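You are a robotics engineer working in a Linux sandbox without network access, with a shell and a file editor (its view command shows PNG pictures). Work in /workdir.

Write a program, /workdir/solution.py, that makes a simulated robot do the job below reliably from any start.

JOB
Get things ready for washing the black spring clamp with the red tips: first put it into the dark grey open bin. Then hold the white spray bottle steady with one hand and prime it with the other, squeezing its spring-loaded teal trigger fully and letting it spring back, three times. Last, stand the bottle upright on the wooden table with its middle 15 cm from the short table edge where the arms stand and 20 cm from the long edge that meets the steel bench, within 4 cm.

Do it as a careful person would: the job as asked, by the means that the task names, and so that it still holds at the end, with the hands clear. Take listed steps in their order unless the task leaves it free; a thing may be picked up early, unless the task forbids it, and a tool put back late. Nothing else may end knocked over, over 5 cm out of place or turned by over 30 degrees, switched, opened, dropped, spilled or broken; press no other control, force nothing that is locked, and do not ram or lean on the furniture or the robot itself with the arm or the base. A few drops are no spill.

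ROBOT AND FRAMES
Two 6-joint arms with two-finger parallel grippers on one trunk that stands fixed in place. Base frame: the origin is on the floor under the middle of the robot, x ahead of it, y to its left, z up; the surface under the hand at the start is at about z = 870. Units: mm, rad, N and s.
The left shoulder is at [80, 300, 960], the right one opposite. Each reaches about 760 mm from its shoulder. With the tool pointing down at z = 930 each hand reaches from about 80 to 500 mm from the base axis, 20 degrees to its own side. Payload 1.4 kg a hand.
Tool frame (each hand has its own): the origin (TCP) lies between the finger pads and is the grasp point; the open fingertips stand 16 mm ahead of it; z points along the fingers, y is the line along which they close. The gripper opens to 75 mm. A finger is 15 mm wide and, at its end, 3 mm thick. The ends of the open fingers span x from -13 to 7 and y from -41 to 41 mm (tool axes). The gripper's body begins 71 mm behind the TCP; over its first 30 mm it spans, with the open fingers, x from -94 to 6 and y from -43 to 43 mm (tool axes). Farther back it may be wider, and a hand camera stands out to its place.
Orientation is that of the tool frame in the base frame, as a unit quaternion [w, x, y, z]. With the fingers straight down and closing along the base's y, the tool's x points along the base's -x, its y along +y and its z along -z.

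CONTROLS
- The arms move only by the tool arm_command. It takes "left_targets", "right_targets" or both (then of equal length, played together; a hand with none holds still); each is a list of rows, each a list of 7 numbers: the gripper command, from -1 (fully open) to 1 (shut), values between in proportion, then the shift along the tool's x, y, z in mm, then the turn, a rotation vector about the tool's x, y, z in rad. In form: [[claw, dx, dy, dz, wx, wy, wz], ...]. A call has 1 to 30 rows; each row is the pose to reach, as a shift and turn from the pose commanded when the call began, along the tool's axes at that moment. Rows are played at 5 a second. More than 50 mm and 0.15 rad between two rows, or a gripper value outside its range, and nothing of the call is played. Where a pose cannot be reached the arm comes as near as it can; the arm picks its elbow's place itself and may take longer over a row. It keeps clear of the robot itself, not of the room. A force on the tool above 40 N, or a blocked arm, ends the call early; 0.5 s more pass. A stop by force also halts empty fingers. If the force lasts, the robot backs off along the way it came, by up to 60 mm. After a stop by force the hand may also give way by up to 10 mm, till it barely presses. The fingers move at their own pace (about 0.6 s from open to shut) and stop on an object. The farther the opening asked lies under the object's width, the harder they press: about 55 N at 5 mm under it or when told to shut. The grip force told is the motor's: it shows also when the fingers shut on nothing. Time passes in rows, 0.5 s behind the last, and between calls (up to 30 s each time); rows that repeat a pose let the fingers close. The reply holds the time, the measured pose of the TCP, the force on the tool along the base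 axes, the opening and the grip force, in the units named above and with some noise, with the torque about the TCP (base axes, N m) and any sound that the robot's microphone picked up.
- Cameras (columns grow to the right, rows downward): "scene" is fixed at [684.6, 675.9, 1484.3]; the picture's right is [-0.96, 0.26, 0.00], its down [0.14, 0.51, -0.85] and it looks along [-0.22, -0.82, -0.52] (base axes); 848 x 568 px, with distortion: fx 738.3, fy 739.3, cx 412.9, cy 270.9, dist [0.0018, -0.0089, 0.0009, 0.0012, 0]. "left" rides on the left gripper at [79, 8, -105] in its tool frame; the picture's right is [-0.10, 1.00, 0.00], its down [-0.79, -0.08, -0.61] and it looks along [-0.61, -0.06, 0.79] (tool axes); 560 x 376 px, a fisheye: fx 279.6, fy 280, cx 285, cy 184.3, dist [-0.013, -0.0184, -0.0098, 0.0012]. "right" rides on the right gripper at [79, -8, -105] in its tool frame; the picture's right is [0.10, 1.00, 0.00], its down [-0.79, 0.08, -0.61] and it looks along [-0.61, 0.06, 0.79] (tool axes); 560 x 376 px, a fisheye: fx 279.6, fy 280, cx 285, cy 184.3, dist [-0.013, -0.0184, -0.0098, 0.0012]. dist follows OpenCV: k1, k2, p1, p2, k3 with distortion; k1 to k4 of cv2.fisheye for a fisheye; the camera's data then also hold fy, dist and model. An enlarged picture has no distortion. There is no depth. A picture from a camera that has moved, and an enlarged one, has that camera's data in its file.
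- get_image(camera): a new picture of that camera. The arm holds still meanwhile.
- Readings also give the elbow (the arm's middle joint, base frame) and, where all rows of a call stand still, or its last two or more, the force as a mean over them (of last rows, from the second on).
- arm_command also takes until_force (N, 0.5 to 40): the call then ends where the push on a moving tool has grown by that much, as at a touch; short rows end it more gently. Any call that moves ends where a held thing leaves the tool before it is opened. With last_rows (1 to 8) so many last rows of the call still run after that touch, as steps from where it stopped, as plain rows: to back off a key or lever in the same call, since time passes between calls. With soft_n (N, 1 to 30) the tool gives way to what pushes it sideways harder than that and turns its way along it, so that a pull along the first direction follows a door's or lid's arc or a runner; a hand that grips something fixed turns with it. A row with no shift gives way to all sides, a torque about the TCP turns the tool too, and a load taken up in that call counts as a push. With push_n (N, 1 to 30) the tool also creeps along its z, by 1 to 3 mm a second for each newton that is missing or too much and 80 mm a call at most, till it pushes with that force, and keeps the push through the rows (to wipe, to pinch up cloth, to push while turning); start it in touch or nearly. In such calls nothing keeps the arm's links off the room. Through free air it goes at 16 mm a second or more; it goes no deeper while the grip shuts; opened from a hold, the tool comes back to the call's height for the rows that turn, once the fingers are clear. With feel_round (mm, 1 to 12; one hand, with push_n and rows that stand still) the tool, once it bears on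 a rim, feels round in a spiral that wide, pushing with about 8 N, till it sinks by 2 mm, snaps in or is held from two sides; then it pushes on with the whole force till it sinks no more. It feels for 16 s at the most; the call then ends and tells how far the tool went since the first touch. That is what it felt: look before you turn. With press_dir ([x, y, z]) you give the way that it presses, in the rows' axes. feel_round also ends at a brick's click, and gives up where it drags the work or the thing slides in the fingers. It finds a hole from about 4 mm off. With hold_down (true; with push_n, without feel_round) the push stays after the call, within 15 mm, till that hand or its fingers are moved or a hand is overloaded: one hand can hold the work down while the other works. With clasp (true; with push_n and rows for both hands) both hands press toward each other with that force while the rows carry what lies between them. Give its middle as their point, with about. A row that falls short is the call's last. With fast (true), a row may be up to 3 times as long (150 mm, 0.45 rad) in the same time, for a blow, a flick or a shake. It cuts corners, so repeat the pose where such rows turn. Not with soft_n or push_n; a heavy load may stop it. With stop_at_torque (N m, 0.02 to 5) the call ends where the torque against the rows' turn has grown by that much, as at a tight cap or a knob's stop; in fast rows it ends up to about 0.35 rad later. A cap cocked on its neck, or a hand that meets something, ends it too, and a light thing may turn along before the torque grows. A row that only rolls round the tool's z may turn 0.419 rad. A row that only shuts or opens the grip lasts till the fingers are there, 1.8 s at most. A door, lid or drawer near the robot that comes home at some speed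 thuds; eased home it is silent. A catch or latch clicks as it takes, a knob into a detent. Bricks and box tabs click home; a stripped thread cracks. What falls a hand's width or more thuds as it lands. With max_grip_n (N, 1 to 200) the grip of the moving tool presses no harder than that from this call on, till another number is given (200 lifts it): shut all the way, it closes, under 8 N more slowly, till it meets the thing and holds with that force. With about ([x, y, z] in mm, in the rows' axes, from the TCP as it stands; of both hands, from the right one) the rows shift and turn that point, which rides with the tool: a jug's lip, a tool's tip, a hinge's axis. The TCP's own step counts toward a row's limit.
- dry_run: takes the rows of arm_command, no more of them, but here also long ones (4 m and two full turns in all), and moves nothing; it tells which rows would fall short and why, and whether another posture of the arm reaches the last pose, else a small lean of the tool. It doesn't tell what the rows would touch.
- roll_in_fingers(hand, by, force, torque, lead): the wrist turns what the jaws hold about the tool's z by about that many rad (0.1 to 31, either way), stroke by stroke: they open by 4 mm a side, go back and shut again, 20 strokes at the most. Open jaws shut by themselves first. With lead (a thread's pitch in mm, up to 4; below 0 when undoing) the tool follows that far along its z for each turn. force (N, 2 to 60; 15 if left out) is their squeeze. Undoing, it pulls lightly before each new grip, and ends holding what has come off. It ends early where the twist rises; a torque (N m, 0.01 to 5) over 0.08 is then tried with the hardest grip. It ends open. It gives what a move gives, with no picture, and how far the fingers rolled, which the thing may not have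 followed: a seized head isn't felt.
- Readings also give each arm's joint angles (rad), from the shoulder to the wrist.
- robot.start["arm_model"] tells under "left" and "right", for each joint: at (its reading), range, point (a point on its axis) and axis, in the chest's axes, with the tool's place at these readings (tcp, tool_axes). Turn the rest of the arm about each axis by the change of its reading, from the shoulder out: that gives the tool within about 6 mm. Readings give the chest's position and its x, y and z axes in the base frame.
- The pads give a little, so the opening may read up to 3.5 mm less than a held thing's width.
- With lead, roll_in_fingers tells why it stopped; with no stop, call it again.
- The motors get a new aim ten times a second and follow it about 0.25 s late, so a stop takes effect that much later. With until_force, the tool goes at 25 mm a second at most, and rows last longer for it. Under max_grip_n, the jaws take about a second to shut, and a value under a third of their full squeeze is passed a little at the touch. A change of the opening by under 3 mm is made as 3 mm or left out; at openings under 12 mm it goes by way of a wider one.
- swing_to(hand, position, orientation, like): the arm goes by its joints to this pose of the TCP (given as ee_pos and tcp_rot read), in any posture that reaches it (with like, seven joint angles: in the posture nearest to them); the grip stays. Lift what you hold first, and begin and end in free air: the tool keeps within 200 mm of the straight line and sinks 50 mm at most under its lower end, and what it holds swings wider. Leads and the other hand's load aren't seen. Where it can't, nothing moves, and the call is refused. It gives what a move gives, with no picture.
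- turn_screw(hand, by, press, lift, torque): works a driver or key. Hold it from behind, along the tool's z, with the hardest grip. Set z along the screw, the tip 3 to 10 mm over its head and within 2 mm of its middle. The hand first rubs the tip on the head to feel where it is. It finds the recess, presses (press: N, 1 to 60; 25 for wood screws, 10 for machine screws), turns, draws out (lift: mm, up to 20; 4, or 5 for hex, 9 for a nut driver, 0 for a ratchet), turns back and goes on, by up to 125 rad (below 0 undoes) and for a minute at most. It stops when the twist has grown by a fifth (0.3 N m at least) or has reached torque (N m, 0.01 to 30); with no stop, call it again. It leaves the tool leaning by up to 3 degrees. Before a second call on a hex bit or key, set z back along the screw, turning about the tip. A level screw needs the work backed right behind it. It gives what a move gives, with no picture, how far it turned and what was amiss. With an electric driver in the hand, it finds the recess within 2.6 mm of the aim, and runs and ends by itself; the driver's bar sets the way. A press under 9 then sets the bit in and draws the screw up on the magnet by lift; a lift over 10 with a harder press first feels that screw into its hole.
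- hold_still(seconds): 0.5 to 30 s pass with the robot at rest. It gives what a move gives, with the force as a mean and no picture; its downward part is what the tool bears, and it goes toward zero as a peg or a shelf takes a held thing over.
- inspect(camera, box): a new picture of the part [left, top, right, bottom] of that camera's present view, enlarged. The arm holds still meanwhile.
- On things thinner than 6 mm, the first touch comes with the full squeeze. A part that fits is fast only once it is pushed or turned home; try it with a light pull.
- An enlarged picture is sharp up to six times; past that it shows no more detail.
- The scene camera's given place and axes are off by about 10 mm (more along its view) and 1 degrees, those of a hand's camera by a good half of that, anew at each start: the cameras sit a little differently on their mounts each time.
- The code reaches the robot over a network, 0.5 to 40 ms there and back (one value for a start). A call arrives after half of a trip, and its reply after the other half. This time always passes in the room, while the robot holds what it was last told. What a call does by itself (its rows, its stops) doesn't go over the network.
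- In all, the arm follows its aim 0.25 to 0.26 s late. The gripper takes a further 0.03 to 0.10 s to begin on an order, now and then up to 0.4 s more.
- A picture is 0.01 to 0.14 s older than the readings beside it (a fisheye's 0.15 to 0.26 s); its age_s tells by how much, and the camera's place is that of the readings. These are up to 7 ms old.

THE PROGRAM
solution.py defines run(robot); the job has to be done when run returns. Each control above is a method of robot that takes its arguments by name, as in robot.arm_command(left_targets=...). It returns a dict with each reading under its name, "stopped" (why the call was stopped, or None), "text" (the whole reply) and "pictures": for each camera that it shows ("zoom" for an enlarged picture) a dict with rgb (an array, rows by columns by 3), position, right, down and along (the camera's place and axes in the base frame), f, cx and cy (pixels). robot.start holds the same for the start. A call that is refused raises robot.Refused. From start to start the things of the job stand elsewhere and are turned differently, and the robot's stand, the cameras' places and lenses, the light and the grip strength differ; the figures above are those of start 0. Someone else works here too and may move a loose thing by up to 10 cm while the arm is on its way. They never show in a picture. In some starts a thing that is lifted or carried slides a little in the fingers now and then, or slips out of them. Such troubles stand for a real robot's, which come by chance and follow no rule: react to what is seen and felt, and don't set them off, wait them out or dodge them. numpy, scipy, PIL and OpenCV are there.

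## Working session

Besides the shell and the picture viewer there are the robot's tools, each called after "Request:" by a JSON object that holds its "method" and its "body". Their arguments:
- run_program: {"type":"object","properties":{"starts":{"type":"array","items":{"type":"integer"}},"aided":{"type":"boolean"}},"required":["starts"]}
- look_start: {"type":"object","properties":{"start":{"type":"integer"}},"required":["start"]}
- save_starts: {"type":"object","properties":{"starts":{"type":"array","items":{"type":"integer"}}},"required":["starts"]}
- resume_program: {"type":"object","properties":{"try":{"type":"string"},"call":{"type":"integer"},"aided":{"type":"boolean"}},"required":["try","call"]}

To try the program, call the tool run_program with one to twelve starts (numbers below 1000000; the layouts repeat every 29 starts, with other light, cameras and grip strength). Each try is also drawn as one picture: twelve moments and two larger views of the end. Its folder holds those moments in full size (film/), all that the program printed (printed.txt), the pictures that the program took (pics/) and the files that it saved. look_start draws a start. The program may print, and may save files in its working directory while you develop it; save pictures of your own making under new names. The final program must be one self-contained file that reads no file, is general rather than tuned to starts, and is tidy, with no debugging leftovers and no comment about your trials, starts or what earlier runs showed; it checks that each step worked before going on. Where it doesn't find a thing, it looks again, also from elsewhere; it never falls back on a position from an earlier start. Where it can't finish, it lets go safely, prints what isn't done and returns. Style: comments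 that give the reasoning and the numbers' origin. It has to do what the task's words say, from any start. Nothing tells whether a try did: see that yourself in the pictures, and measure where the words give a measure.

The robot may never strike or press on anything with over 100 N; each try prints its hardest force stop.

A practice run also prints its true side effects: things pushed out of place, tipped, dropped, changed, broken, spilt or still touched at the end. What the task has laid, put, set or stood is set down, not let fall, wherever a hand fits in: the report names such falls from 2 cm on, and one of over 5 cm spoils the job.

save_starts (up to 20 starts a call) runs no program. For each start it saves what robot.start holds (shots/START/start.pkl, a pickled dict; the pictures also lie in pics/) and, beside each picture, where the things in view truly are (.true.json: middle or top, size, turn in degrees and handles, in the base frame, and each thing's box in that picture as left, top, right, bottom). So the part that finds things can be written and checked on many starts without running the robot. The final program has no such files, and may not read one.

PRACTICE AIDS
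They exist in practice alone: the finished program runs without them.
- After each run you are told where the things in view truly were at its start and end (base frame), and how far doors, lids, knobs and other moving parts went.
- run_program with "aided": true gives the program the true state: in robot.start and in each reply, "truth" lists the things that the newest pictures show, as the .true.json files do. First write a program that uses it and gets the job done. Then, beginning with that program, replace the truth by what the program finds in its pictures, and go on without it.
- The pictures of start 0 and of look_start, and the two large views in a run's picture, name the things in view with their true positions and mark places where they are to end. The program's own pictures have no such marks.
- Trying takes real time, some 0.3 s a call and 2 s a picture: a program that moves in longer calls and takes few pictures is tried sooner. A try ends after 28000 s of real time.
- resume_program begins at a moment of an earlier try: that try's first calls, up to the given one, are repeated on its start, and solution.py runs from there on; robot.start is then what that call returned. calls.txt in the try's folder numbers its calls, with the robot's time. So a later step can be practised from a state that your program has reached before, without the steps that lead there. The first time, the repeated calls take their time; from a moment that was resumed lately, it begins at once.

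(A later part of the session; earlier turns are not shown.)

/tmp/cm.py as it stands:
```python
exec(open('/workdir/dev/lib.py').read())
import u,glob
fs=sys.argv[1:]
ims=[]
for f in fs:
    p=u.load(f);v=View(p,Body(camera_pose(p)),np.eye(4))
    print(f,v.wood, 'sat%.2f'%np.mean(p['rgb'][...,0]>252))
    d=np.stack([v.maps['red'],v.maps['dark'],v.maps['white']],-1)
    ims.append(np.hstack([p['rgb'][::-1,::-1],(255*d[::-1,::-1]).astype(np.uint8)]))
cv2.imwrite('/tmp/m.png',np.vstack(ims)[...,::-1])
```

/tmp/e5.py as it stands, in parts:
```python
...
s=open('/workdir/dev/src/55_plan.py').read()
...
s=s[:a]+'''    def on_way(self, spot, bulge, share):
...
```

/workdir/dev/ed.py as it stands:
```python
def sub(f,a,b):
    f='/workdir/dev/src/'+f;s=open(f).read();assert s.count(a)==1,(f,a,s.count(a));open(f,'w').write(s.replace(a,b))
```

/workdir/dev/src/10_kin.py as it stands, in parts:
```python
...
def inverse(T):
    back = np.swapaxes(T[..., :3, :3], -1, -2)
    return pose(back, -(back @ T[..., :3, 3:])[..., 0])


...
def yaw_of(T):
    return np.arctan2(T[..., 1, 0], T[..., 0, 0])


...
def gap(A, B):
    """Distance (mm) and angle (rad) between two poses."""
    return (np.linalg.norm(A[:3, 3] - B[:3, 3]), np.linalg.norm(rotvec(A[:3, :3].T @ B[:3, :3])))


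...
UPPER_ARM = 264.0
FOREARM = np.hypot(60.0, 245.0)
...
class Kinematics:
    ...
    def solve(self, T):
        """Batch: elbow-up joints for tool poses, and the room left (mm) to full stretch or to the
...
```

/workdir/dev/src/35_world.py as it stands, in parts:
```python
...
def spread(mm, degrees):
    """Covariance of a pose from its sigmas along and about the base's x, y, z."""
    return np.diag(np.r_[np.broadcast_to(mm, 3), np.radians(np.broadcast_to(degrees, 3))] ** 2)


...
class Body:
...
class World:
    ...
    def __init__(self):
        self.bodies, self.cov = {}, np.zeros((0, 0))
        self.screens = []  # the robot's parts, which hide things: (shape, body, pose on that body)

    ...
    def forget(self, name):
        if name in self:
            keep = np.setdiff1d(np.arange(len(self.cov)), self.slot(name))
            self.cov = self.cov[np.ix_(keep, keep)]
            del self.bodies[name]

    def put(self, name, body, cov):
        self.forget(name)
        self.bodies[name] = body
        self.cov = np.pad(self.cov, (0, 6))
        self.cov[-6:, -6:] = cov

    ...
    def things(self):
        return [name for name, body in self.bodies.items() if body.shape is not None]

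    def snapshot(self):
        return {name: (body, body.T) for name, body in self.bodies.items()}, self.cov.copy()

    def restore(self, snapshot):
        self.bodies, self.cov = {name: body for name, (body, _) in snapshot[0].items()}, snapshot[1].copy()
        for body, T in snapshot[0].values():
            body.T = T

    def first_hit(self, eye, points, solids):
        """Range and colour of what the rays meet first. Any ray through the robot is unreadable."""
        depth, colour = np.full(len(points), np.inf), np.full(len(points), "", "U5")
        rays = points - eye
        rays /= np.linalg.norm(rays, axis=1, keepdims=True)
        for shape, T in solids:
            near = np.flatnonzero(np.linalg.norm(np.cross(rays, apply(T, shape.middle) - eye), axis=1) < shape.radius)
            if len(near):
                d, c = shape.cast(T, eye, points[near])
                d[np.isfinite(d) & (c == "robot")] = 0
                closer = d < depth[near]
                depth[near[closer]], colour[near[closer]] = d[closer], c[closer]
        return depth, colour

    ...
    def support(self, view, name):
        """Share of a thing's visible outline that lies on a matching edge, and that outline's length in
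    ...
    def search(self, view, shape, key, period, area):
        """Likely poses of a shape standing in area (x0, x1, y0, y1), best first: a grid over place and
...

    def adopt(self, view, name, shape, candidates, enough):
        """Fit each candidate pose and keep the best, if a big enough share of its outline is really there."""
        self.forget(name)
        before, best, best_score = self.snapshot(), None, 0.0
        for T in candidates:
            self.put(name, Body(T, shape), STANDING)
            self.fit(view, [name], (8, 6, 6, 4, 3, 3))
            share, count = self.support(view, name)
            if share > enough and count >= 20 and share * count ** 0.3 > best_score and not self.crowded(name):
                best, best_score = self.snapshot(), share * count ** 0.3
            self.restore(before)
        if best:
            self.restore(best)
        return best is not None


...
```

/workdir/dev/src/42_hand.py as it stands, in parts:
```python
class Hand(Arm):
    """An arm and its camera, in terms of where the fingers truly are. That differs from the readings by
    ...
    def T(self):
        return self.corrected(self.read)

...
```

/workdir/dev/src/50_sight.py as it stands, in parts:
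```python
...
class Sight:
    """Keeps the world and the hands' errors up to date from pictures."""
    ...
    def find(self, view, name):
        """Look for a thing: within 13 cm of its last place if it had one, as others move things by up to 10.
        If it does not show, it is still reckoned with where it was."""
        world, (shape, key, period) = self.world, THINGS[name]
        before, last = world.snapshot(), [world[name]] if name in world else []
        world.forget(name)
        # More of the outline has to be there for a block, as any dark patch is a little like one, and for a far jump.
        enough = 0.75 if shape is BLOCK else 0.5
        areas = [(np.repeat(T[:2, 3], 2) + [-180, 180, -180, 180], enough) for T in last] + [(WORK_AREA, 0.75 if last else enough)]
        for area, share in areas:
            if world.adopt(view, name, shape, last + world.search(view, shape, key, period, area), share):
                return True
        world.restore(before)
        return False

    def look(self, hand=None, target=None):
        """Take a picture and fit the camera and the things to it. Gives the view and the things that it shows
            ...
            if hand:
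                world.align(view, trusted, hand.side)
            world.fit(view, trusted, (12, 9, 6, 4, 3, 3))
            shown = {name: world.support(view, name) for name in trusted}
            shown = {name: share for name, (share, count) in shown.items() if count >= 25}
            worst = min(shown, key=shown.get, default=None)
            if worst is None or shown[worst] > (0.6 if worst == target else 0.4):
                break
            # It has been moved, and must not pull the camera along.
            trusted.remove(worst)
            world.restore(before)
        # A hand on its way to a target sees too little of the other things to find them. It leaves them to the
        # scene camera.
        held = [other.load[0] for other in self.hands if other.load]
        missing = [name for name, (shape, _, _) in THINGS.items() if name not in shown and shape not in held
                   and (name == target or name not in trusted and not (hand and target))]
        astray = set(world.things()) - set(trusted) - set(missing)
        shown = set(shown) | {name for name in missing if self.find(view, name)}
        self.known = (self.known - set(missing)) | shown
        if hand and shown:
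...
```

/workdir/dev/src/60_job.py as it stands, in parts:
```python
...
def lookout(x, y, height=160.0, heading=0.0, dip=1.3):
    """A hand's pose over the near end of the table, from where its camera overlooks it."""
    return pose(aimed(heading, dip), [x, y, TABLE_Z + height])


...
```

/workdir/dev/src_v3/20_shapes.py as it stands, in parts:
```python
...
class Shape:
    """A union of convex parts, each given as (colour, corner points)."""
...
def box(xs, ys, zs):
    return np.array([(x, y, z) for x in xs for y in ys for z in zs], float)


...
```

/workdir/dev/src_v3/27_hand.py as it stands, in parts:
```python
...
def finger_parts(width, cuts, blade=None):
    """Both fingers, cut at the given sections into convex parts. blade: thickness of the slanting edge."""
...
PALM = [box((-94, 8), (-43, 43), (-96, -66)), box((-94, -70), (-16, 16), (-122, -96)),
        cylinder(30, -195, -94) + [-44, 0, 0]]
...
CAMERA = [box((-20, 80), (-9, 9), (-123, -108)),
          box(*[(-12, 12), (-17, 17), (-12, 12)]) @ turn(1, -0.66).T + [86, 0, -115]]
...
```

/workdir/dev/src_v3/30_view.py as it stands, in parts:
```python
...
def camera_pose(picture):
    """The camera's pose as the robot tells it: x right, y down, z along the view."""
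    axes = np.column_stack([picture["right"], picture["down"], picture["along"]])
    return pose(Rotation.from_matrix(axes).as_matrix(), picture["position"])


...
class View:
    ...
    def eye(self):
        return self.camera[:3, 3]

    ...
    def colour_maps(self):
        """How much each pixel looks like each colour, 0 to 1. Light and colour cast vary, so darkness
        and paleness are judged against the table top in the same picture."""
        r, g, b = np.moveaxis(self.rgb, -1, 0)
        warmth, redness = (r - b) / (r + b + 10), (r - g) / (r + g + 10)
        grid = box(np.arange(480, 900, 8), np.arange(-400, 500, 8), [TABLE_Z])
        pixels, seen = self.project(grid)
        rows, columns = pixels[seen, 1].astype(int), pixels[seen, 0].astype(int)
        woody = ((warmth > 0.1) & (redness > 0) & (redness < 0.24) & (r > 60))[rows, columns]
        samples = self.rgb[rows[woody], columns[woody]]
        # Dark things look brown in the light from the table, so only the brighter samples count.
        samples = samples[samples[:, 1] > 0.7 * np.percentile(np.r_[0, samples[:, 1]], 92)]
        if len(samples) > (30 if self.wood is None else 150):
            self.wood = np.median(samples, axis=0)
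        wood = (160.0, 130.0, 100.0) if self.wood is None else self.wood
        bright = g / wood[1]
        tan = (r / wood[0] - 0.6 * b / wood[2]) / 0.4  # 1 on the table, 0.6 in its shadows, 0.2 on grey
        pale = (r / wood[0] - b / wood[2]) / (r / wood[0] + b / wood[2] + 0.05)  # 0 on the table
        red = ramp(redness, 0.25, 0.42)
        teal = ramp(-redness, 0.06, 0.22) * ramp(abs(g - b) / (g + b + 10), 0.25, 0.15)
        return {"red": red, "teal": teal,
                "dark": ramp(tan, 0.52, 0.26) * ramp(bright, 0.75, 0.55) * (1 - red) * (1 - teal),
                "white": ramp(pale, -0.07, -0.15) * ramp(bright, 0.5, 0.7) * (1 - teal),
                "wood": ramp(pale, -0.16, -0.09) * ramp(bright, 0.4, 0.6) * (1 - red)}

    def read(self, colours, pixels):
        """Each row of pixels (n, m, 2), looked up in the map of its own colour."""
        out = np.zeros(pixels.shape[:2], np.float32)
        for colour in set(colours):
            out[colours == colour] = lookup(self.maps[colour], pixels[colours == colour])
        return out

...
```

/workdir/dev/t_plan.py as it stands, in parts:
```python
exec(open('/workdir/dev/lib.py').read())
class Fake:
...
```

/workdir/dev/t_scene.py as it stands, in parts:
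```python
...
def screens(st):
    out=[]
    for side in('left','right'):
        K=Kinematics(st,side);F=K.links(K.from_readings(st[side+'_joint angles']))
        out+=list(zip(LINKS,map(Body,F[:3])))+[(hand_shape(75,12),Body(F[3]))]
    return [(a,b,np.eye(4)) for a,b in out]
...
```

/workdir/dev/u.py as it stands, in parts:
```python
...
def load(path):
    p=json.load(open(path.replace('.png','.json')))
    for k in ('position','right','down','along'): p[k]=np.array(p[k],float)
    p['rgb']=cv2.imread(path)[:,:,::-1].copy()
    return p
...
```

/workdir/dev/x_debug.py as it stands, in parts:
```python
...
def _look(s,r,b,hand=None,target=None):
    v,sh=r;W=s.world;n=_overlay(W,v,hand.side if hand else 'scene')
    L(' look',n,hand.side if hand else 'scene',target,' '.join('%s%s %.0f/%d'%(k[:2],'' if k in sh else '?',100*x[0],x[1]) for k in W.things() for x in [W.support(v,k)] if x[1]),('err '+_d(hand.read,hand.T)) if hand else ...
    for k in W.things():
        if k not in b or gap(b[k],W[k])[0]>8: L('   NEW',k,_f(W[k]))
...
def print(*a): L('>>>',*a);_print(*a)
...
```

View /tmp/m.png

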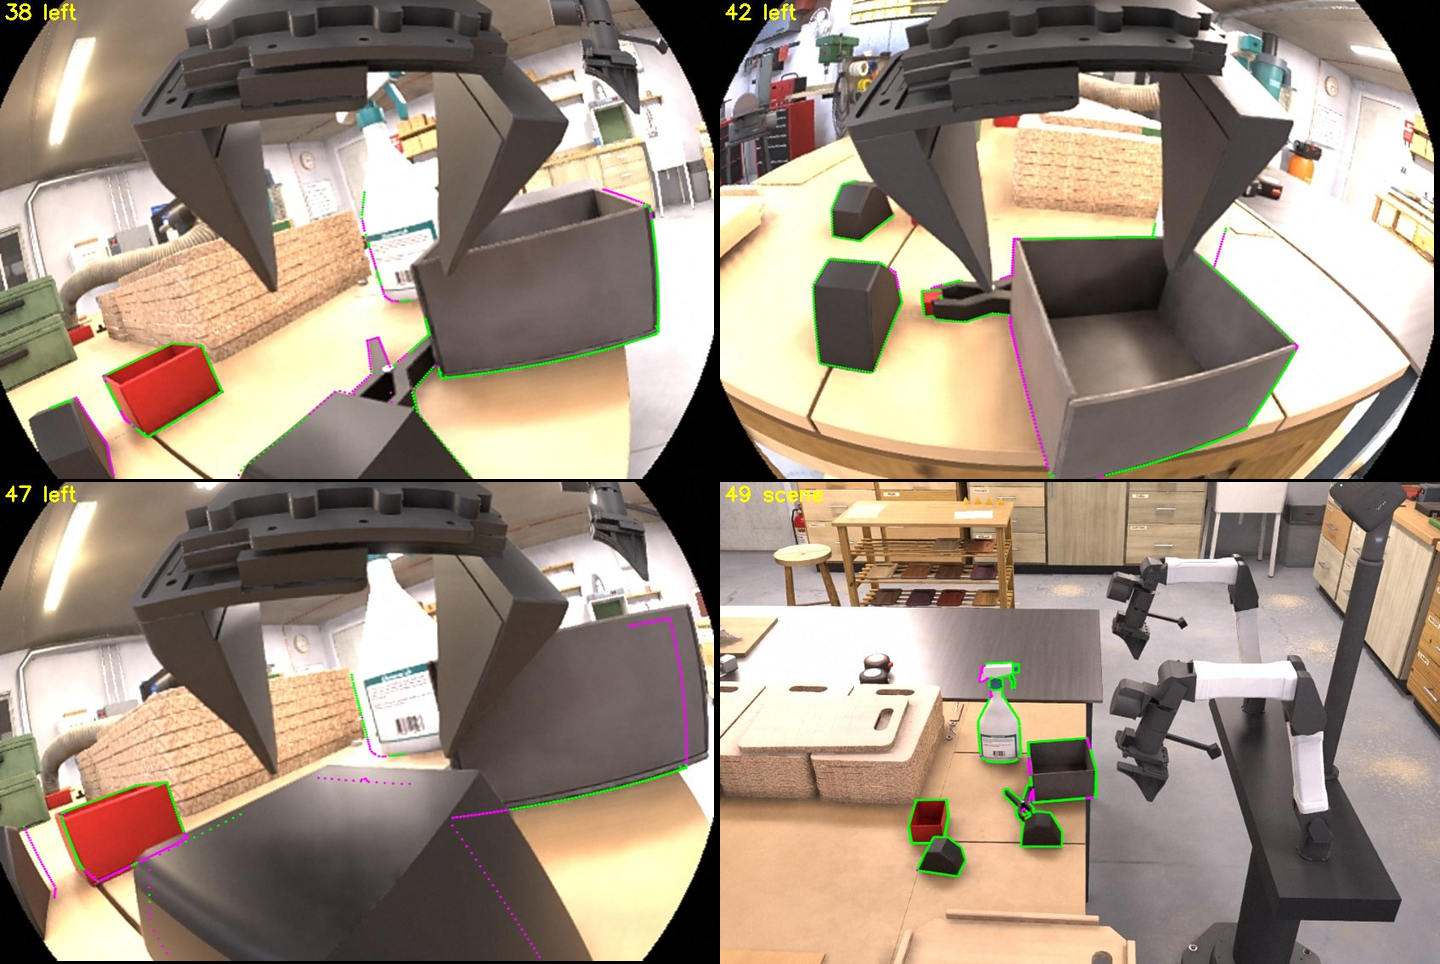

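```bash
cd /workdir/dev; python3 /tmp/cm.py ../runs/040_start43/pics/{085,095,107}_left.png
```

```text
../runs/040_start43/pics/085_left.png [254.75 242.33 182.03] sat0.34
../runs/040_start43/pics/095_left.png [254.43 242.03 185.69] sat0.10
../runs/040_start43/pics/107_left.png [254.55 234.44 180.1 ] sat0.25
```

View /tmp/m.png

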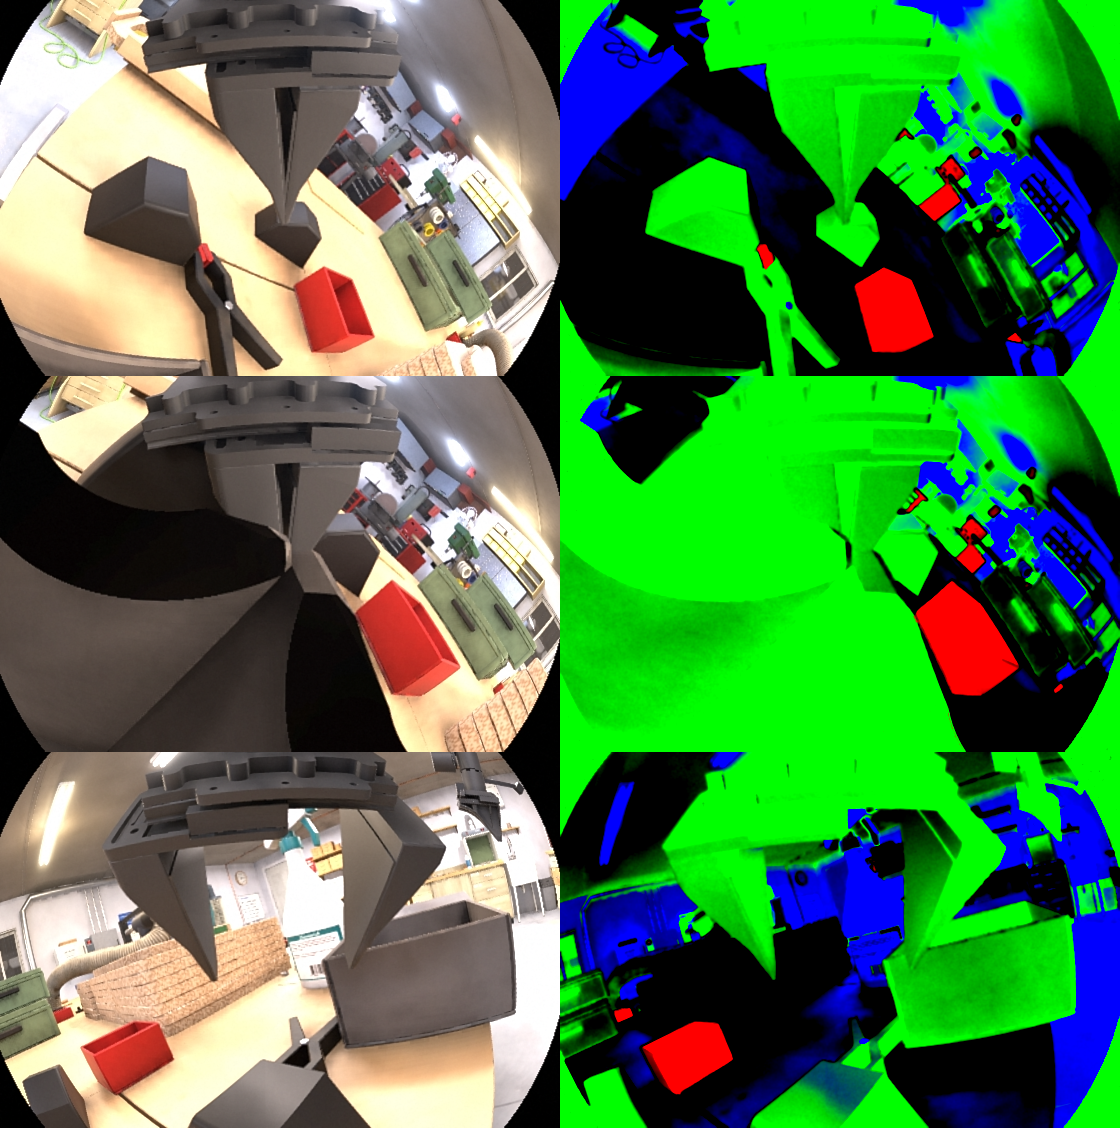

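```bash
cd /workdir; ls dev; cat dev/build.sh dev/src/20_shapes.py dev/src/27_hand.py dev/src/25_models.py; cat dev/x_resume.py 2>/dev/null
```

```text
build.sh
cal.py
ed.py
fitfinger.py
fitshape.py
handviews.py
lg.sh
lib.py
mont.py
proto.py
res.py
sol_034.py
src
src_v1
src_v2
src_v3
t_drag.py
t_err.py
t_hand.py
t_joints.py
t_lay.py
t_look.py
t_map14.py
t_map14b.py
t_maps.py
t_moved.py
t_plan.py
t_scene.py
t_sites.py
t_table.py
u.py
x_debug.py
x_fall.py
x_lift.py
x_model.py
x_table.py
#!/bin/bash
# build.sh [extra files...]: solution.py = sources + extras + debug wrapper; "final" = sources only
cd /workdir
if [ "$1" = final ]; then cat dev/src/[0-9]*.py > solution.py; else cat dev/src/[0-9]*.py "$@" dev/x_debug.py > solution.py; fi
python3 -c "import ast;ast.parse(open('solution.py').read());exec(open('solution.py').read().replace(\"open('log.txt'\",\"open('/tmp/log.txt'\").replace(\"open('joints.txt'\",\"open('/tmp/joints.txt'\"))" && echo built

# ---------------------------------------------------------------- shapes

class Shape:
    """A union of convex parts, each given as (colour, corner points)."""

    def __init__(self, parts):
        self.colours = np.array([colour for colour, _ in parts])
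        self.corners = [np.asarray(points, float) for _, points in parts]
        planes, edges, owners = [], [], []
        for index, points in enumerate(self.corners):
            hull = ConvexHull(points)
            faces = hull.equations
            planes.append(np.unique(faces.round(5), axis=0))
            for i, (triangle, neighbours) in enumerate(zip(hull.simplices, hull.neighbors)):
                for k, j in enumerate(neighbours):
                    if i < j and faces[i, :3] @ faces[j, :3] < 0.99999:
                        edges.append(np.r_[points[np.delete(triangle, k)].ravel(), faces[i], faces[j]])
                        owners.append(index)
        self.first = np.cumsum([0] + [len(p) for p in planes[:-1]])
        self.planes, self.edges, self.owners = np.vstack(planes), np.array(edges), np.array(owners)
        points = np.vstack(self.corners)
        self.middle = (points.min(0) + points.max(0)) / 2
        self.radius = np.linalg.norm(points - self.middle, axis=1).max()

    def outline(self, T, eye, spacing):
        """Points on each part's silhouette as seen from eye, their outward normals and colours."""
        e = apply(inverse(T), eye)
        rim = (self.edges[:, 6:10] @ np.r_[e, 1] > 0) != (self.edges[:, 10:] @ np.r_[e, 1] > 0)
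        edges = self.edges[rim]
        a, b = edges[:, :3], edges[:, 3:6]
        normals = np.cross(b - a, (a - e) / np.linalg.norm(a - e, axis=1, keepdims=True))
        lengths = np.linalg.norm(normals, axis=1) + 1e-9
        normals *= (np.sign(np.sum(normals * (edges[:, 6:9] + edges[:, 10:13]), 1)) / lengths)[:, None]
        ends = np.cumsum(lengths)
        at = np.arange(spacing / 2, lengths.sum(), spacing)
        i = np.searchsorted(ends, at)
        points = b[i] - (b - a)[i] * ((ends[i] - at) / lengths[i])[:, None]
        return apply(T, points), normals[i] @ T[:3, :3].T, self.colours[self.owners[rim][i]]

    def cast(self, T, eye, points):
        """First hit of the rays from eye through points: range (1 at the point, inf for a miss), colour."""
        back = inverse(T)
        e = apply(back, eye)
        slope = (apply(back, points) - e) @ self.planes[:, :3].T
        slope[slope == 0] = 1e-12
        t = -(self.planes @ np.r_[e, 1]) / slope
        enter = np.maximum.reduceat(np.where(slope < 0, t, -np.inf), self.first, axis=1)
        leave = np.minimum.reduceat(np.where(slope > 0, t, np.inf), self.first, axis=1)
        hits = np.where((enter < leave) & (enter > 0), enter, np.inf)
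        return hits.min(1), self.colours[hits.argmin(1)]

    @cached_property
    def cloud(self):
        """Points on the surface, one to a cell of 6 mm. Corners go first, then edges, then faces."""
        points = self.corners + [np.linspace(e[:3], e[3:6], int(np.linalg.norm(e[3:6] - e[:3]) / 3) + 2) for e in self.edges]
        for corners in self.corners:
            for triangle in corners[ConvexHull(corners).simplices]:
                n = int(np.ptp(triangle, axis=0).max() / 4) + 1
                shares = np.array([(i, j, n - i - j) for i in range(n + 1) for j in range(n + 1 - i)]) / n
                points.append(shares @ triangle)
        points = np.vstack(points)
        return points[np.unique(np.floor(points / 6), axis=0, return_index=True)[1]]

    def distance(self, T, points, cap):
        """Lower bound of the signed distance from points (..., 3) to the shape, at most cap."""
        out = np.full(points.shape[:-1], float(cap))
        near = np.sum((points - apply(T, self.middle)) ** 2, -1) < (self.radius + cap) ** 2
        if near.any():
            heights = apply(inverse(T), points[near]) @ self.planes[:, :3].T + self.planes[:, 3]
            out[near] = np.minimum(np.maximum.reduceat(heights, self.first, axis=1).min(1), cap)
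        return out


def box(xs, ys, zs):
    return np.array([(x, y, z) for x in xs for y in ys for z in zs], float)


def plate(outline_xy, zs):
    return np.array([(x, y, z) for x, y in outline_xy for z in zs], float)


def slab(outline_xz, half_width):
    return np.array([(x, y, z) for x, z in outline_xz for y in (-half_width, half_width)], float)


def loft(rings, sides=16):
    """Rounded sections (z, half length, half width, superellipse exponent)."""
    angle = (np.arange(sides) + 0.5) * 2 * np.pi / sides
    c, s = np.cos(angle), np.sin(angle)
    return np.vstack([np.c_[a * np.sign(c) * abs(c) ** (2 / n), b * np.sign(s) * abs(s) ** (2 / n),
                            np.full(sides, z)] for z, a, b, n in rings])


def cylinder(radius, z0, z1):
    return loft([(z0, radius, radius, 2), (z1, radius, radius, 2)])


def open_box(colour, a, b, height, wall):
    walls = [box((s * a, s * (a - wall)), (-b, b), (0, height)) for s in (-1, 1)]
    walls += [box((-a, a), (s * b, s * (b - wall)), (0, height)) for s in (-1, 1)]
    return Shape([(colour, points) for points in walls + [box((-a, a), (-b, b), (0, wall))]])



# ---------------------------------------------------------------- the robot's own shape
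# Tool frame; from the job's figures and from pictures of the hand.
FULL_OPENING = 75.0
# Sections of one finger: z, the edge on the camera's side (x), the slanting edge (x), and the inner
# and outer face (y beyond half the opening).
FINGER = np.array([(16, 4.2, 2, 0, 3.2), (13, 4.4, -3.2, 0, 4.2), (4, 5, -13.2, 0, 5.4), (-6, 5.7, -22.8, 0.6, 6.2),
                   (-20, 6.6, -35, 1.5, 9.2), (-32, 7.4, -46.5, 2.4, 13.6), (-44, 8.2, -62, 3.2, 17.4),
                   (-54, 8.9, -84, 3.9, 20.8), (-62, 9, -94, 4.5, 23.3), (-72, 9, -94, 4.5, 24.5)])


def finger_parts(width, cuts, blade=None):
    """Both fingers, cut at the given sections into convex parts. blade: thickness of the slanting edge."""
    def section(row, side):
        z, near, far, inner, outer = row
        back = outer if blade is None else inner + blade
        return [(x, side * (width / 2 + y), z) for x, y in ((near, inner), (near, outer), (far, inner), (far, back))]

    return [np.vstack([section(row, side) for row in FINGER[a:b + 1]])
            for side in (-1, 1) for a, b in zip(cuts, cuts[1:])]


PALM = [box((-94, 8), (-43, 43), (-96, -66)), box((-94, -70), (-16, 16), (-122, -96)),
        cylinder(30, -195, -94) + [-44, 0, 0]]
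# The camera is a cube of about 22 mm that stands on edge at the end of a stalk.
CAMERA = [box((-20, 80), (-9, 9), (-123, -108)),
          box(*[(-12, 12), (-17, 17), (-12, 12)]) @ turn(1, -0.66).T + [86, 0, -115]]


@lru_cache(64)
def hand_shape(width, margin, with_camera=True):
    """The hand as convex parts, grown by a margin (mm)."""
    parts = finger_parts(width, (0, 3, 6, 9)) + PALM + (CAMERA if with_camera else [])
    grow = box(*[(-margin, margin)] * 3)
    return Shape([("robot", (points[:, None] + grow).reshape(-1, 3)) for points in parts])


# Upper arm, forearm and wrist link in the frames of Kinematics.links, with about 10 mm to spare.
LINKS = (Shape([("robot", box((-50, 50), (-50, 50), (-70, UPPER_ARM + 50)))]),
         Shape([("robot", box((-95, 50), (-55, 55), (-45, 110))), ("robot", box((-70, 42), (-45, 45), (110, FOREARM + 40)))]),
         Shape([("robot", box((-104, 42), (-45, 45), (-85, 45)))]))

# The things' measures (mm) are taken from enlarged pictures. Each has its origin on the table.
BIN_HALF, BIN_HEIGHT, BIN_WALL = (74.6, 69.7), 79.0, 3.0
BIN = open_box("dark", *BIN_HALF, BIN_HEIGHT, BIN_WALL)
TUB = open_box("red", 34.7, 44.6, 49.0, 2.5)
BLOCK = Shape([("dark", slab([(-45, 0), (44.6, 0), (38.6, 35), (11, 59), (-20, 54.5)], 24.2))])

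# The jig and the stack of boards have the table's colour and so no outline to go by. They only bound the free
# part of the table; this is the room they take up from its corner, with 10 mm to spare.
CLUTTER = Shape([("wood", box((-90, 335), (822, 1000), (0, 52))), ("wood", box((380, 440), (20, 470), (0, 128)))])

# The clamp's y runs from the handles through the pivot (origin) to the red tips.
CLAMP = Shape([(colour, plate([(s * x, y) for x, y in outline], zs)) for s in (-1, 1) for colour, outline, zs in (
    ("dark", ((34, -58.8), (25, -61.5), (0, -4), (0, 1), (12, 1)), (0.3, 16.5)),
    ("dark", ((12, 1), (0, 1), (2, 4), (11.3, 28), (20, 26.2)), (0.3, 16.5)),
    ("dark", ((20, 26.2), (11.3, 28), (6, 44), (5, 54), (12.4, 51)), (0.3, 16.5)),
    ("red", ((0.7, 44), (6.8, 44), (7.7, 60.4), (0.7, 60.4)), (0.3, 17)))])
# The fingers find no way in between its handles, so they treat it as one solid wedge whose long
# sides taper by this angle.
CLAMP_WEDGE, CLAMP_TAPER = Shape([("dark", np.vstack(CLAMP.corners))]), 0.16

# The bottle's z is the neck's axis and its x points the way it sprays.
COLLAR_RADIUS, TRIGGER_FRONT, HEAD_HALF_WIDTH = 16.3, 47.0, 11.2
BOTTLE = Shape([
    ("white", loft([(0, 47.3, 26, 2.6), (7, 52.6, 29.7, 2.6), (90, 52.6, 29.7, 2.6), (110, 50.9, 27.7, 2.6),
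                    (125, 43.5, 26.4, 2.3), (180, 15.1, 15.1, 2)], 24)),
    ("white", cylinder(13.9, 178, 209)),
    ("teal", cylinder(COLLAR_RADIUS, 208.5, 227)),
    ("teal", cylinder(12, 226, 240)),
    ("white", slab([(-30, 237), (12, 240), (44.3, 250), (44.3, 267), (40, 270.7), (-22.5, 267), (-31, 260)], HEAD_HALF_WIDTH)),
    ("white", slab([(-39.2, 230), (-34, 227), (-17, 237), (-22, 262), (-31.5, 259)], HEAD_HALF_WIDTH)),
    ("teal", box((44.5, 57.7), (-7.4, 7.4), (253, 268))),
    ("teal", slab([(32, 246), (39, 248), (TRIGGER_FRONT, 221), (39.6, 223)], 6.3)),
    ("teal", slab([(TRIGGER_FRONT, 221), (39.6, 223), (38.9, 201.7), (43.4, 201.7)], 6.3))])
```

Request:
{"method": "save_starts", "body": {"starts": [43]}}

```text
shots/43: start.pkl, pics/000_scene.true.json, pics/000_right.true.json, pics/000_left.true.json
```

```bash
cd /workdir; cat dev/src/40_arm.py; cat dev/ed.py; cp -r dev/src dev/src_v4
```

```text
# ---------------------------------------------------------------- moving an arm
# From the readings: friction stops a joint this far short of its command, the arm's own weight leaves the
# shoulder a little low, and a load bends each joint like a spring of this stiffness (N mm per rad).
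JOINT_LAG = np.radians([0.25, 0.75, 0.35, 0.4, 0.35, 0.35])
JOINT_SAG = np.radians([0.0, 0.15, 0.0, 0.0, 0.0, 0.0])
STIFFNESS = 1000 * np.array([80.0, 80.0, 85.0, 12.5, 12.0, 20.0])
MOST_ROWS = 30


class Arm:
    """One arm, in terms of its own readings. Rows are relative to the commanded pose, which no reply
    tells, so that is tracked here, as joint angles (aim)."""

    def __init__(self, robot, side):
        self.robot, self.side, self.kin = robot, side, Kinematics(robot.start, side)
        self.claw = -1.0
        self.weight = 0.0  # N, of what hangs in the jaws
        self.note(robot.start)
        self.aim = self.q.copy()
        self.doubt = 0.5  # the share of a joint's next miss that is put down to an error in aim

    def note(self, reply):
        w, x, y, z = reply[self.side + "_tcp_rot"]
        self.read = pose(Rotation.from_quat([x, y, z, w]).as_matrix(), reply[self.side + "_ee_pos"])
        self.q = self.kin.solve(self.read)[0]  # steadier than the joints' own readings
        self.width = reply[self.side + "_width"]

    def send(self, aims, **options):
        """Play joint commands, one per row. Gives the last reply."""
        for first in range(0, len(aims), MOST_ROWS):
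            part = aims[first:first + MOST_ROWS]
            steps = inverse(self.kin.forward(self.aim)) @ self.kin.forward(part)
            rows = np.c_[np.full(len(part), self.claw), steps[:, :3, 3], rotvec(steps[:, :3, :3])]
            try:
                reply = self.robot.arm_command(**{self.side + "_targets": rows.tolist()}, **options)
            except self.robot.Refused as refusal:
                raise Failed(f"a move was refused: {refusal}")
            self.note(reply)
            self.aim = part[-1].copy()
            if reply["stopped"] or "out of reach" in reply["text"]:
                # The robot has taken its command back to about where the tool is.
                self.aim, self.doubt = self.q.copy(), 0.8
            if reply["stopped"]:
                raise Failed(reply["stopped"])
        return reply

    def sag(self, q, weight):
        """Batch: how far the joints give under a weight at the fingers."""
        heights = self.kin.forward(q[..., None, :] + 1e-3 * np.eye(7, 6))[..., 2, 3]
        levers = (heights[..., :6] - heights[..., 6:]) / 1e-3
        return JOINT_SAG - np.asarray(weight)[..., None] * levers / STIFFNESS

    def aims_for(self, wanted, weight):
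        """The commands that take the joints from where they are through the wanted angles, leading each by
        its lag and its sag."""
        wanted = np.vstack([self.q, wanted])
        aims = wanted - self.sag(wanted, weight)
        leads = [np.clip(self.aim - aims[0], -JOINT_LAG, JOINT_LAG)]
        for change in np.diff(wanted, axis=0):
            leads.append(np.clip(leads[-1] + 8 * change, -JOINT_LAG, JOINT_LAG))
        aims += leads
        # What else lies between command and joint fades out on the way. A joint that has no way to go
        # keeps its command, and so stays where it is.
        fading = 1 - np.linspace(0, 1, len(wanted))[:, None] * (np.ptp(wanted, axis=0) > 1e-4)
        return (aims + (self.aim - aims[0]) * fading)[1:]

    def follow(self, path, pace, free=True):
        """Go along a dense joint path at up to pace mm a row, easing in and out. free: it ends in free air."""
        path = np.vstack([self.q, path])
        poses = self.kin.forward(path)
        moves = inverse(poses[:-1]) @ poses[1:]
        # 300 mm a radian keeps the turn per row under the limit of 0.15 rad at any pace used here. It goes for
        # the joints too: near full stretch they turn far for a short way.
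        turns = np.c_[np.linalg.norm(rotvec(moves[:, :3, :3]), axis=1), abs(np.diff(path, axis=0))]
        lengths = np.maximum(np.linalg.norm(moves[:, :3, 3], axis=1), 300 * turns.max(1))
        along = np.r_[0, np.cumsum(lengths + 1e-6)]
        time = np.linspace(0, 1, int(1.4 * along[-1] / pace) + 4)[1:]
        at = along[-1] * (0.2 * time + 0.8 * ease(time))
        aims = self.aims_for(np.column_stack([np.interp(at, along, joint) for joint in path.T]), self.weight)
        self.send(np.vstack([aims, aims[-1], aims[-1]]))
        if free:
            if gap(self.read, poses[-1])[0] > 15:  # more than friction accounts for: it may still be on its way
                self.send(np.tile(self.aim, (6, 1)))
            self.aim += self.doubt * (self.q - path[-1]) * (np.ptp(path, axis=0) > 1e-4)
            self.doubt = max(0.25, 0.6 * self.doubt)

    def nudge(self, target, tolerance):
        """One correction toward a pose close by, with as few joints as will do, since each joint
        that moves adds its own stick-slip. False if none is needed."""
        def miss(q):
            moves = inverse(target) @ self.kin.forward(q)
            # 100 mm a radian: about what a turn does to the ends of the hand.
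            return np.concatenate([moves[..., :3, 3], 100 * rotvec(moves[..., :3, :3])], -1)

        error = miss(self.q)
        if np.linalg.norm(error) < tolerance:
            return False
        J = (miss(self.q + 1e-3 * np.eye(6)) - error).T / 1e-3
        best = None
        for joints in np.indices([2] * 6).reshape(6, -1).T:
            A = J * joints
            step = -np.linalg.solve(A.T @ A + 15 ** 2 * np.eye(6), A.T @ error)
            # Stick-slip leaves a joint about 0.15 degrees from where it was sent.
            cost = np.sum((error + A @ step) ** 2) + np.sum((A * np.radians(0.15)) ** 2)
            if best is None or cost < best[0]:
                best = cost, step
        step = best[1]
        if not np.any(abs(step) > 1e-4):
            return False
        self.follow([self.q + step], pace=8)
        return True

    def grip(self, opening, force=None):
        """Set the opening (mm); with a force (N), the jaws stop on what they meet and hold with it."""
        self.claw = 1 - 2 * opening / FULL_OPENING
        # Under a force limit the jaws take about a second.
        return self.send(np.tile(self.aim, (7 if force else 3, 1)), max_grip_n=force or 200)
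def sub(f,a,b):
    f='/workdir/dev/src/'+f;s=open(f).read();assert s.count(a)==1,(f,a,s.count(a));open(f,'w').write(s.replace(a,b))
```

```bash
cd /workdir; export OMP_NUM_THREADS=1; cat > dev/t_near.py <<'EOF'
# replay single left-hand pictures of run 040_start43 against a world from the scene camera
exec(open('/workdir/dev/lib.py').read())
D='/workdir/runs/040_start43/pics/'
st=start(43)
class R:
    start=st;nxt=None
    def get_image(s,camera): return {'pictures':{camera:s.nxt[camera]}}
r=R();hands=Hand(r,'left'),Hand(r,'right');S=Sight(r,hands);l=hands[0]
told=inverse(l.read)@camera_pose(st['pictures']['left'])
def setleft(p,w):
    l.read=camera_pose(p)@inverse(told);l.q=l.kin.solve(l.read)[0];l.width=w
r.nxt={'scene':load(D+'001_scene.png') if os.path.exists(D+'001_scene.png') else st['pictures']['scene']} if (os:=__import__('os')) else 0
S.look()
p=load(D+'012_left.png');setleft(p,75);r.nxt['left']=p;S.look(l)
sc=sorted(glob.glob(D+'*_scene.png'))
# a scene picture with both hands parked, clamp at its last place
l.read=lookout(410,300);l.q=l.kin.solve(l.read)[0]
r.nxt['scene']=load(D+[f[-13:] for f in sc if int(f[-13:-10])>=132][0]);S.look();S.look()
print({n:S.world[n][:2,3].round() for n in S.world.things()},np.degrees(yaw_of(S.world['clamp'])).round())
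S.world.forget('left');snap=S.world.snapshot();c0=S.world['clamp'];known=set(S.known)
_look=Sight.look
ims=[]
for n,w in ((107,69),(111,69),(119,69),(123,69),(136,69),(145,69),(148,69),(156,69),(160,69),(168,69),(172,69),(181,69),(190,69),(197,69),(200,69)):
    S.world.restore(snap);S.known=set(known)
    p=load(D+'%03d_left.png'%n);setleft(p,w);r.nxt['left']=p
    l.error=np.r_[6,1,1,np.radians([-1.2,-.4,1.1])]
    S.world.put('left',Body(l.T),spread(2.5,.7))
    S.look=lambda *a,**k:None
    v,sh=_look(S,l,'clamp');W=S.world
    print(n,'z%.0f'%l.T[2,3],' '.join('%s%s %.0f/%d'%(k[:2],'' if k in sh else '?',100*x[0],x[1]) for k in W.things() for x in [W.support(v,k)] if x[1]),'err',l.error[:3].round(),np.degrees(l.error[3:]).round(1),'clamp %.0f'%gap(c0,W['clamp'])[0])
EOF
python3 dev/t_near.py
```

```text
{'bottle': array([784., -29.]), 'bin': array([622.,  80.]), 'tub': array([911., 260.]), 'block2': array([865., 372.]), 'block1': array([658., 287.]), 'clamp': array([709., 180.])} 17.0
107 z973 bo 52/115 bi 90/367 tu 90/222 bl? 23/52 bl 67/57 cl 78/29 err [ 7.  1. -1.] [-1.3 -0.5  0.8] clamp 80
111 z933 bo 72/96 bi 64/260 tu 62/258 bl? 0/1 bl 43/70 cl? 0/13 err [13.  6.  7.] [-0.5  1.1 -0.8] clamp 7
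119 z982 bo 61/170 bi 89/372 tu 91/224 bl? 18/45 bl 88/38 cl? 47/88 err [ 7.  1. -0.] [-1.2 -0.4  0.8] clamp 3
123 z931 bo 72/92 bi 50/313 tu 62/247 bl? 3/35 bl? 20/73 cl? 0/22 err [7. 3. 6.] [-0.7  0.6  1.1] clamp 14
136 z984 bo 56/148 bi 95/342 tu 78/229 bl? 28/46 bl? 43/23 cl? 39/105 err [8. 1. 2.] [-0.9 -0.1  0.9] clamp 1
145 z977 bo 47/137 bi 91/374 tu 88/224 bl? 22/54 bl 100/39 cl 57/93 err [ 7.  1. -1.] [-1.1 -0.4  0.8] clamp 3
148 z928 bo 77/77 bi 82/172 tu 53/257 bl 44/37 bl 43/74 cl? 0/4 err [11.  4.  5.] [-0.5  0.8 -0.7] clamp 5
156 z981 bo 63/133 bi 90/374 tu 88/224 bl? 26/54 bl 68/37 cl? 42/98 err [7. 1. 0.] [-1.1 -0.4  0.8] clamp 2
160 z931 bo 67/74 bi 90/181 tu 79/255 bl 85/41 bl 63/69 cl 89/38 err [ 7.  1. -1.] [-0.7 -0.3  0.1] clamp 82
168 z984 bo 66/148 bi 88/387 tu 87/222 bl? 27/51 bl 50/45 cl 52/21 err [7. 1. 1.] [-0.9 -0.2  0.9] clamp 128
172 z927 bo 75/76 bi 90/134 tu 47/257 bl 47/35 bl 41/71 cl? 0/1 err [9. 4. 4.] [-0.7  0.6 -0.8] clamp 5
181 z985 bo 69/144 bi 91/382 tu 86/225 bl? 21/48 bl 79/28 cl? 45/114 err [7. 1. 1.] [-1.  -0.3  0.9] clamp 1
190 z980 bo 44/146 bi 90/374 tu 88/222 bl? 20/50 bl 63/38 cl? 40/98 err [ 7.  1. -0.] [-1.1 -0.4  0.9] clamp 1
197 z984 bo 71/146 bi 91/373 tu 90/223 bl? 29/52 bl 97/35 cl 62/98 err [7. 1. 0.] [-1.1 -0.4  0.8] clamp 4
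200 z926 bo 77/74 bi 68/185 tu 41/249 bl? 5/43 bl 43/72 cl 58/43 err [10.  3.  3.] [-0.5  0.3  0.2] clamp 18
```

```bash
cd /workdir; export OMP_NUM_THREADS=1; python3 - <<'EOF'
exec(open('dev/ed.py').read())
import re,glob
for f in glob.glob('dev/src/[0-9]*.py'):
    s=open(f).read();open(f,'w').write(s.replace('"robot"','"blind"'))
sub('20_shapes.py','''def open_box(''','''def blind(parts, margin):
    """Convex parts, grown by a margin, as a shape that stands for a piece of a picture that cannot be read."""
    grow = box(*[(-margin, margin)] * 3)
    return Shape([("blind", (points[:, None] + grow).reshape(-1, 3)) for points in parts])


def open_box(''')
sub('27_hand.py','''    parts = finger_parts(width, (0, 3, 6, 9)) + PALM + (CAMERA if with_camera else [])
    grow = box(*[(-margin, margin)] * 3)
    return Shape([("blind", (points[:, None] + grow).reshape(-1, 3)) for points in parts])
''','''    return blind(finger_parts(width, (0, 3, 6, 9)) + PALM + (CAMERA if with_camera else []), margin)
''')
sub('27_hand.py','''Kinematics.links, with about 10 mm to spare.
LINKS = (Shape([("blind", box((-50, 50), (-50, 50), (-70, UPPER_ARM + 50)))]),
         Shape([("blind", box((-95, 50), (-55, 55), (-45, 110))), ("blind", box((-70, 42), (-45, 45), (110, FOREARM + 40)))]),
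         Shape([("blind", box((-104, 42), (-45, 45), (-85, 45)))]))''','''Kinematics.links, with 10 mm to spare.
LINKS = (blind([box((-40, 40), (-40, 40), (-60, UPPER_ARM + 40))], 10),
         blind([box((-85, 40), (-45, 45), (-35, 100)), box((-60, 32), (-35, 35), (120, FOREARM + 30))], 10),
         blind([box((-94, 32), (-35, 35), (-75, 35))], 10))''')
sub('35_world.py','Any ray through the robot is unreadable.','A ray through anything blind is blind.')
sub('35_world.py',"# the robot's parts, which hide things: (shape, body, pose on that body)","# what hides things, such as the robot's parts: (shape, body, pose on that body)")
sub('35_world.py','''candidates, enough):
        """Fit each candidate pose and keep the best, if a big enough share of its outline is really there."""''','''candidates, enough, least):
        """Fit each candidate pose and keep the best, if at least so many samples of its outline are in view and a
        big enough share of them is really there."""''')
sub('35_world.py','count >= 20 and','count >= least and')
sub('50_sight.py','''        for area, share in areas:
            if world.adopt(view, name, shape, last + world.search(view, shape, key, period, area), share):''','''        for area, share in areas:
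            # A short piece of outline fits on many an edge, so that is no reason to give up a known place.
            if world.adopt(view, name, shape, last + world.search(view, shape, key, period, area), share, 50 if last else 20):''')
sub('50_sight.py','''            # It has been moved, and must not pull the camera along.
            trusted.remove(worst)
            world.restore(before)
''','''            # It has been moved or is too near to be matched. It must not pull the camera along, by its own
            # outline or by where it cuts those of others.
            trusted.remove(worst)
            world.restore(before)
            if hand and target not in (None, worst):
                body = world.bodies[worst]
                world.screens.append((blind(body.shape.corners, 6), body, np.eye(4)))
''')
sub('30_view.py','''        # Dark things look brown in the light from the table, so only the brighter samples count.
''','''        unclipped = samples[samples[:, 0] < 245]
        # Dark things look brown in the light from the table, so only the brighter samples count.
''')
sub('30_view.py','''        bright = g / wood[1]
        tan = (r / wood[0] - 0.6 * b / wood[2]) / 0.4''','''        # An overexposed table is redder and brighter than its pixels can be. Its shaded parts tell by how much.
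        full = np.maximum(wood, wood[2] * np.median(unclipped / unclipped[:, 2:], axis=0)) if wood[0] > 250 and len(unclipped) else wood
        bright = g / full[1]
        tan = (r / full[0] - 0.6 * b / full[2]) / 0.4''')
EOF
python3 dev/t_near.py; cd dev; python3 /tmp/cm.py ../runs/040_start43/pics/{085,119,107}_left.png
```

```text
{'bottle': array([784., -28.]), 'bin': array([622.,  82.]), 'tub': array([912., 260.]), 'block2': array([865., 372.]), 'block1': array([658., 287.]), 'clamp': array([709., 181.])} 17.0
107 z973 bo 50/114 bi 90/371 tu 88/222 bl 74/47 cl? 50/87 err [ 7.  1. -1.] [-1.3 -0.5  0.7] clamp 3
111 z929 bo 68/70 bi 61/246 tu 93/122 err [3. 2. 1.] [-1.1 -0.3  2.1] clamp 14
119 z982 bo 63/170 bi 88/375 tu 90/222 bl 88/38 cl? 47/88 err [ 7.  1. -0.] [-1.2 -0.4  0.7] clamp 3
123 z929 bo 68/70 bi 58/240 tu 92/130 err [4. 4. 2.] [-1.5  0.   1.7] clamp 15
136 z984 bo 48/150 bi 94/338 tu 77/230 bl? 43/23 cl? 39/105 err [8. 1. 2.] [-0.8 -0.   0.8] clamp 2
145 z977 bo 56/139 bi 91/376 tu 89/224 bl 100/39 cl 57/92 err [ 7.  1. -0.] [-1.1 -0.4  0.8] clamp 3
148 z928 bo 76/77 bi 81/170 tu 54/256 bl 44/37 bl 46/73 cl? 0/4 err [10.  4.  4.] [-0.5  0.7 -0.8] clamp 5
156 z981 bo 58/134 bi 89/378 tu 88/223 bl 66/38 cl? 42/98 err [7. 1. 0.] [-1.  -0.4  0.7] clamp 2
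160 z931 bo 71/74 bi 92/172 tu 79/255 bl 85/42 bl 63/68 cl? 38/21 err [ 7.  2. -1.] [-0.7 -0.3  0. ] clamp 6
168 z984 bo 67/149 bi 90/382 tu 87/222 bl 64/33 cl? 42/99 err [7. 2. 1.] [-1.  -0.3  0.9] clamp 1
172 z927 bo 80/76 bi 88/138 tu 51/256 bl 45/71 cl? 0/1 err [10.  5.  4.] [-0.7  0.6 -0.6] clamp 6
181 z985 bo 74/146 bi 91/381 tu 88/226 bl 86/28 cl? 46/114 err [7. 1. 1.] [-0.9 -0.3  0.9] clamp 1
190 z980 bo 50/143 bi 89/376 tu 89/221 bl 62/39 cl? 40/98 err [ 7.  1. -0.] [-1.  -0.3  0.9] clamp 1
197 z984 bo 71/148 bi 92/377 tu 93/223 bl 97/35 cl 65/99 err [7. 1. 0.] [-1.1 -0.4  0.7] clamp 3
200 z926 bo 76/73 bi 71/222 tu 55/193 bl 43/70 cl? 27/15 err [10.  3.  2.] [-0.5  0.2  0.3] clamp 8
../runs/040_start43/pics/085_left.png [254.75 242.33 182.03] sat0.34
../runs/040_start43/pics/119_left.png [254.54 234.62 180.85] sat0.23
../runs/040_start43/pics/107_left.png [254.55 234.44 180.1 ] sat0.25
```

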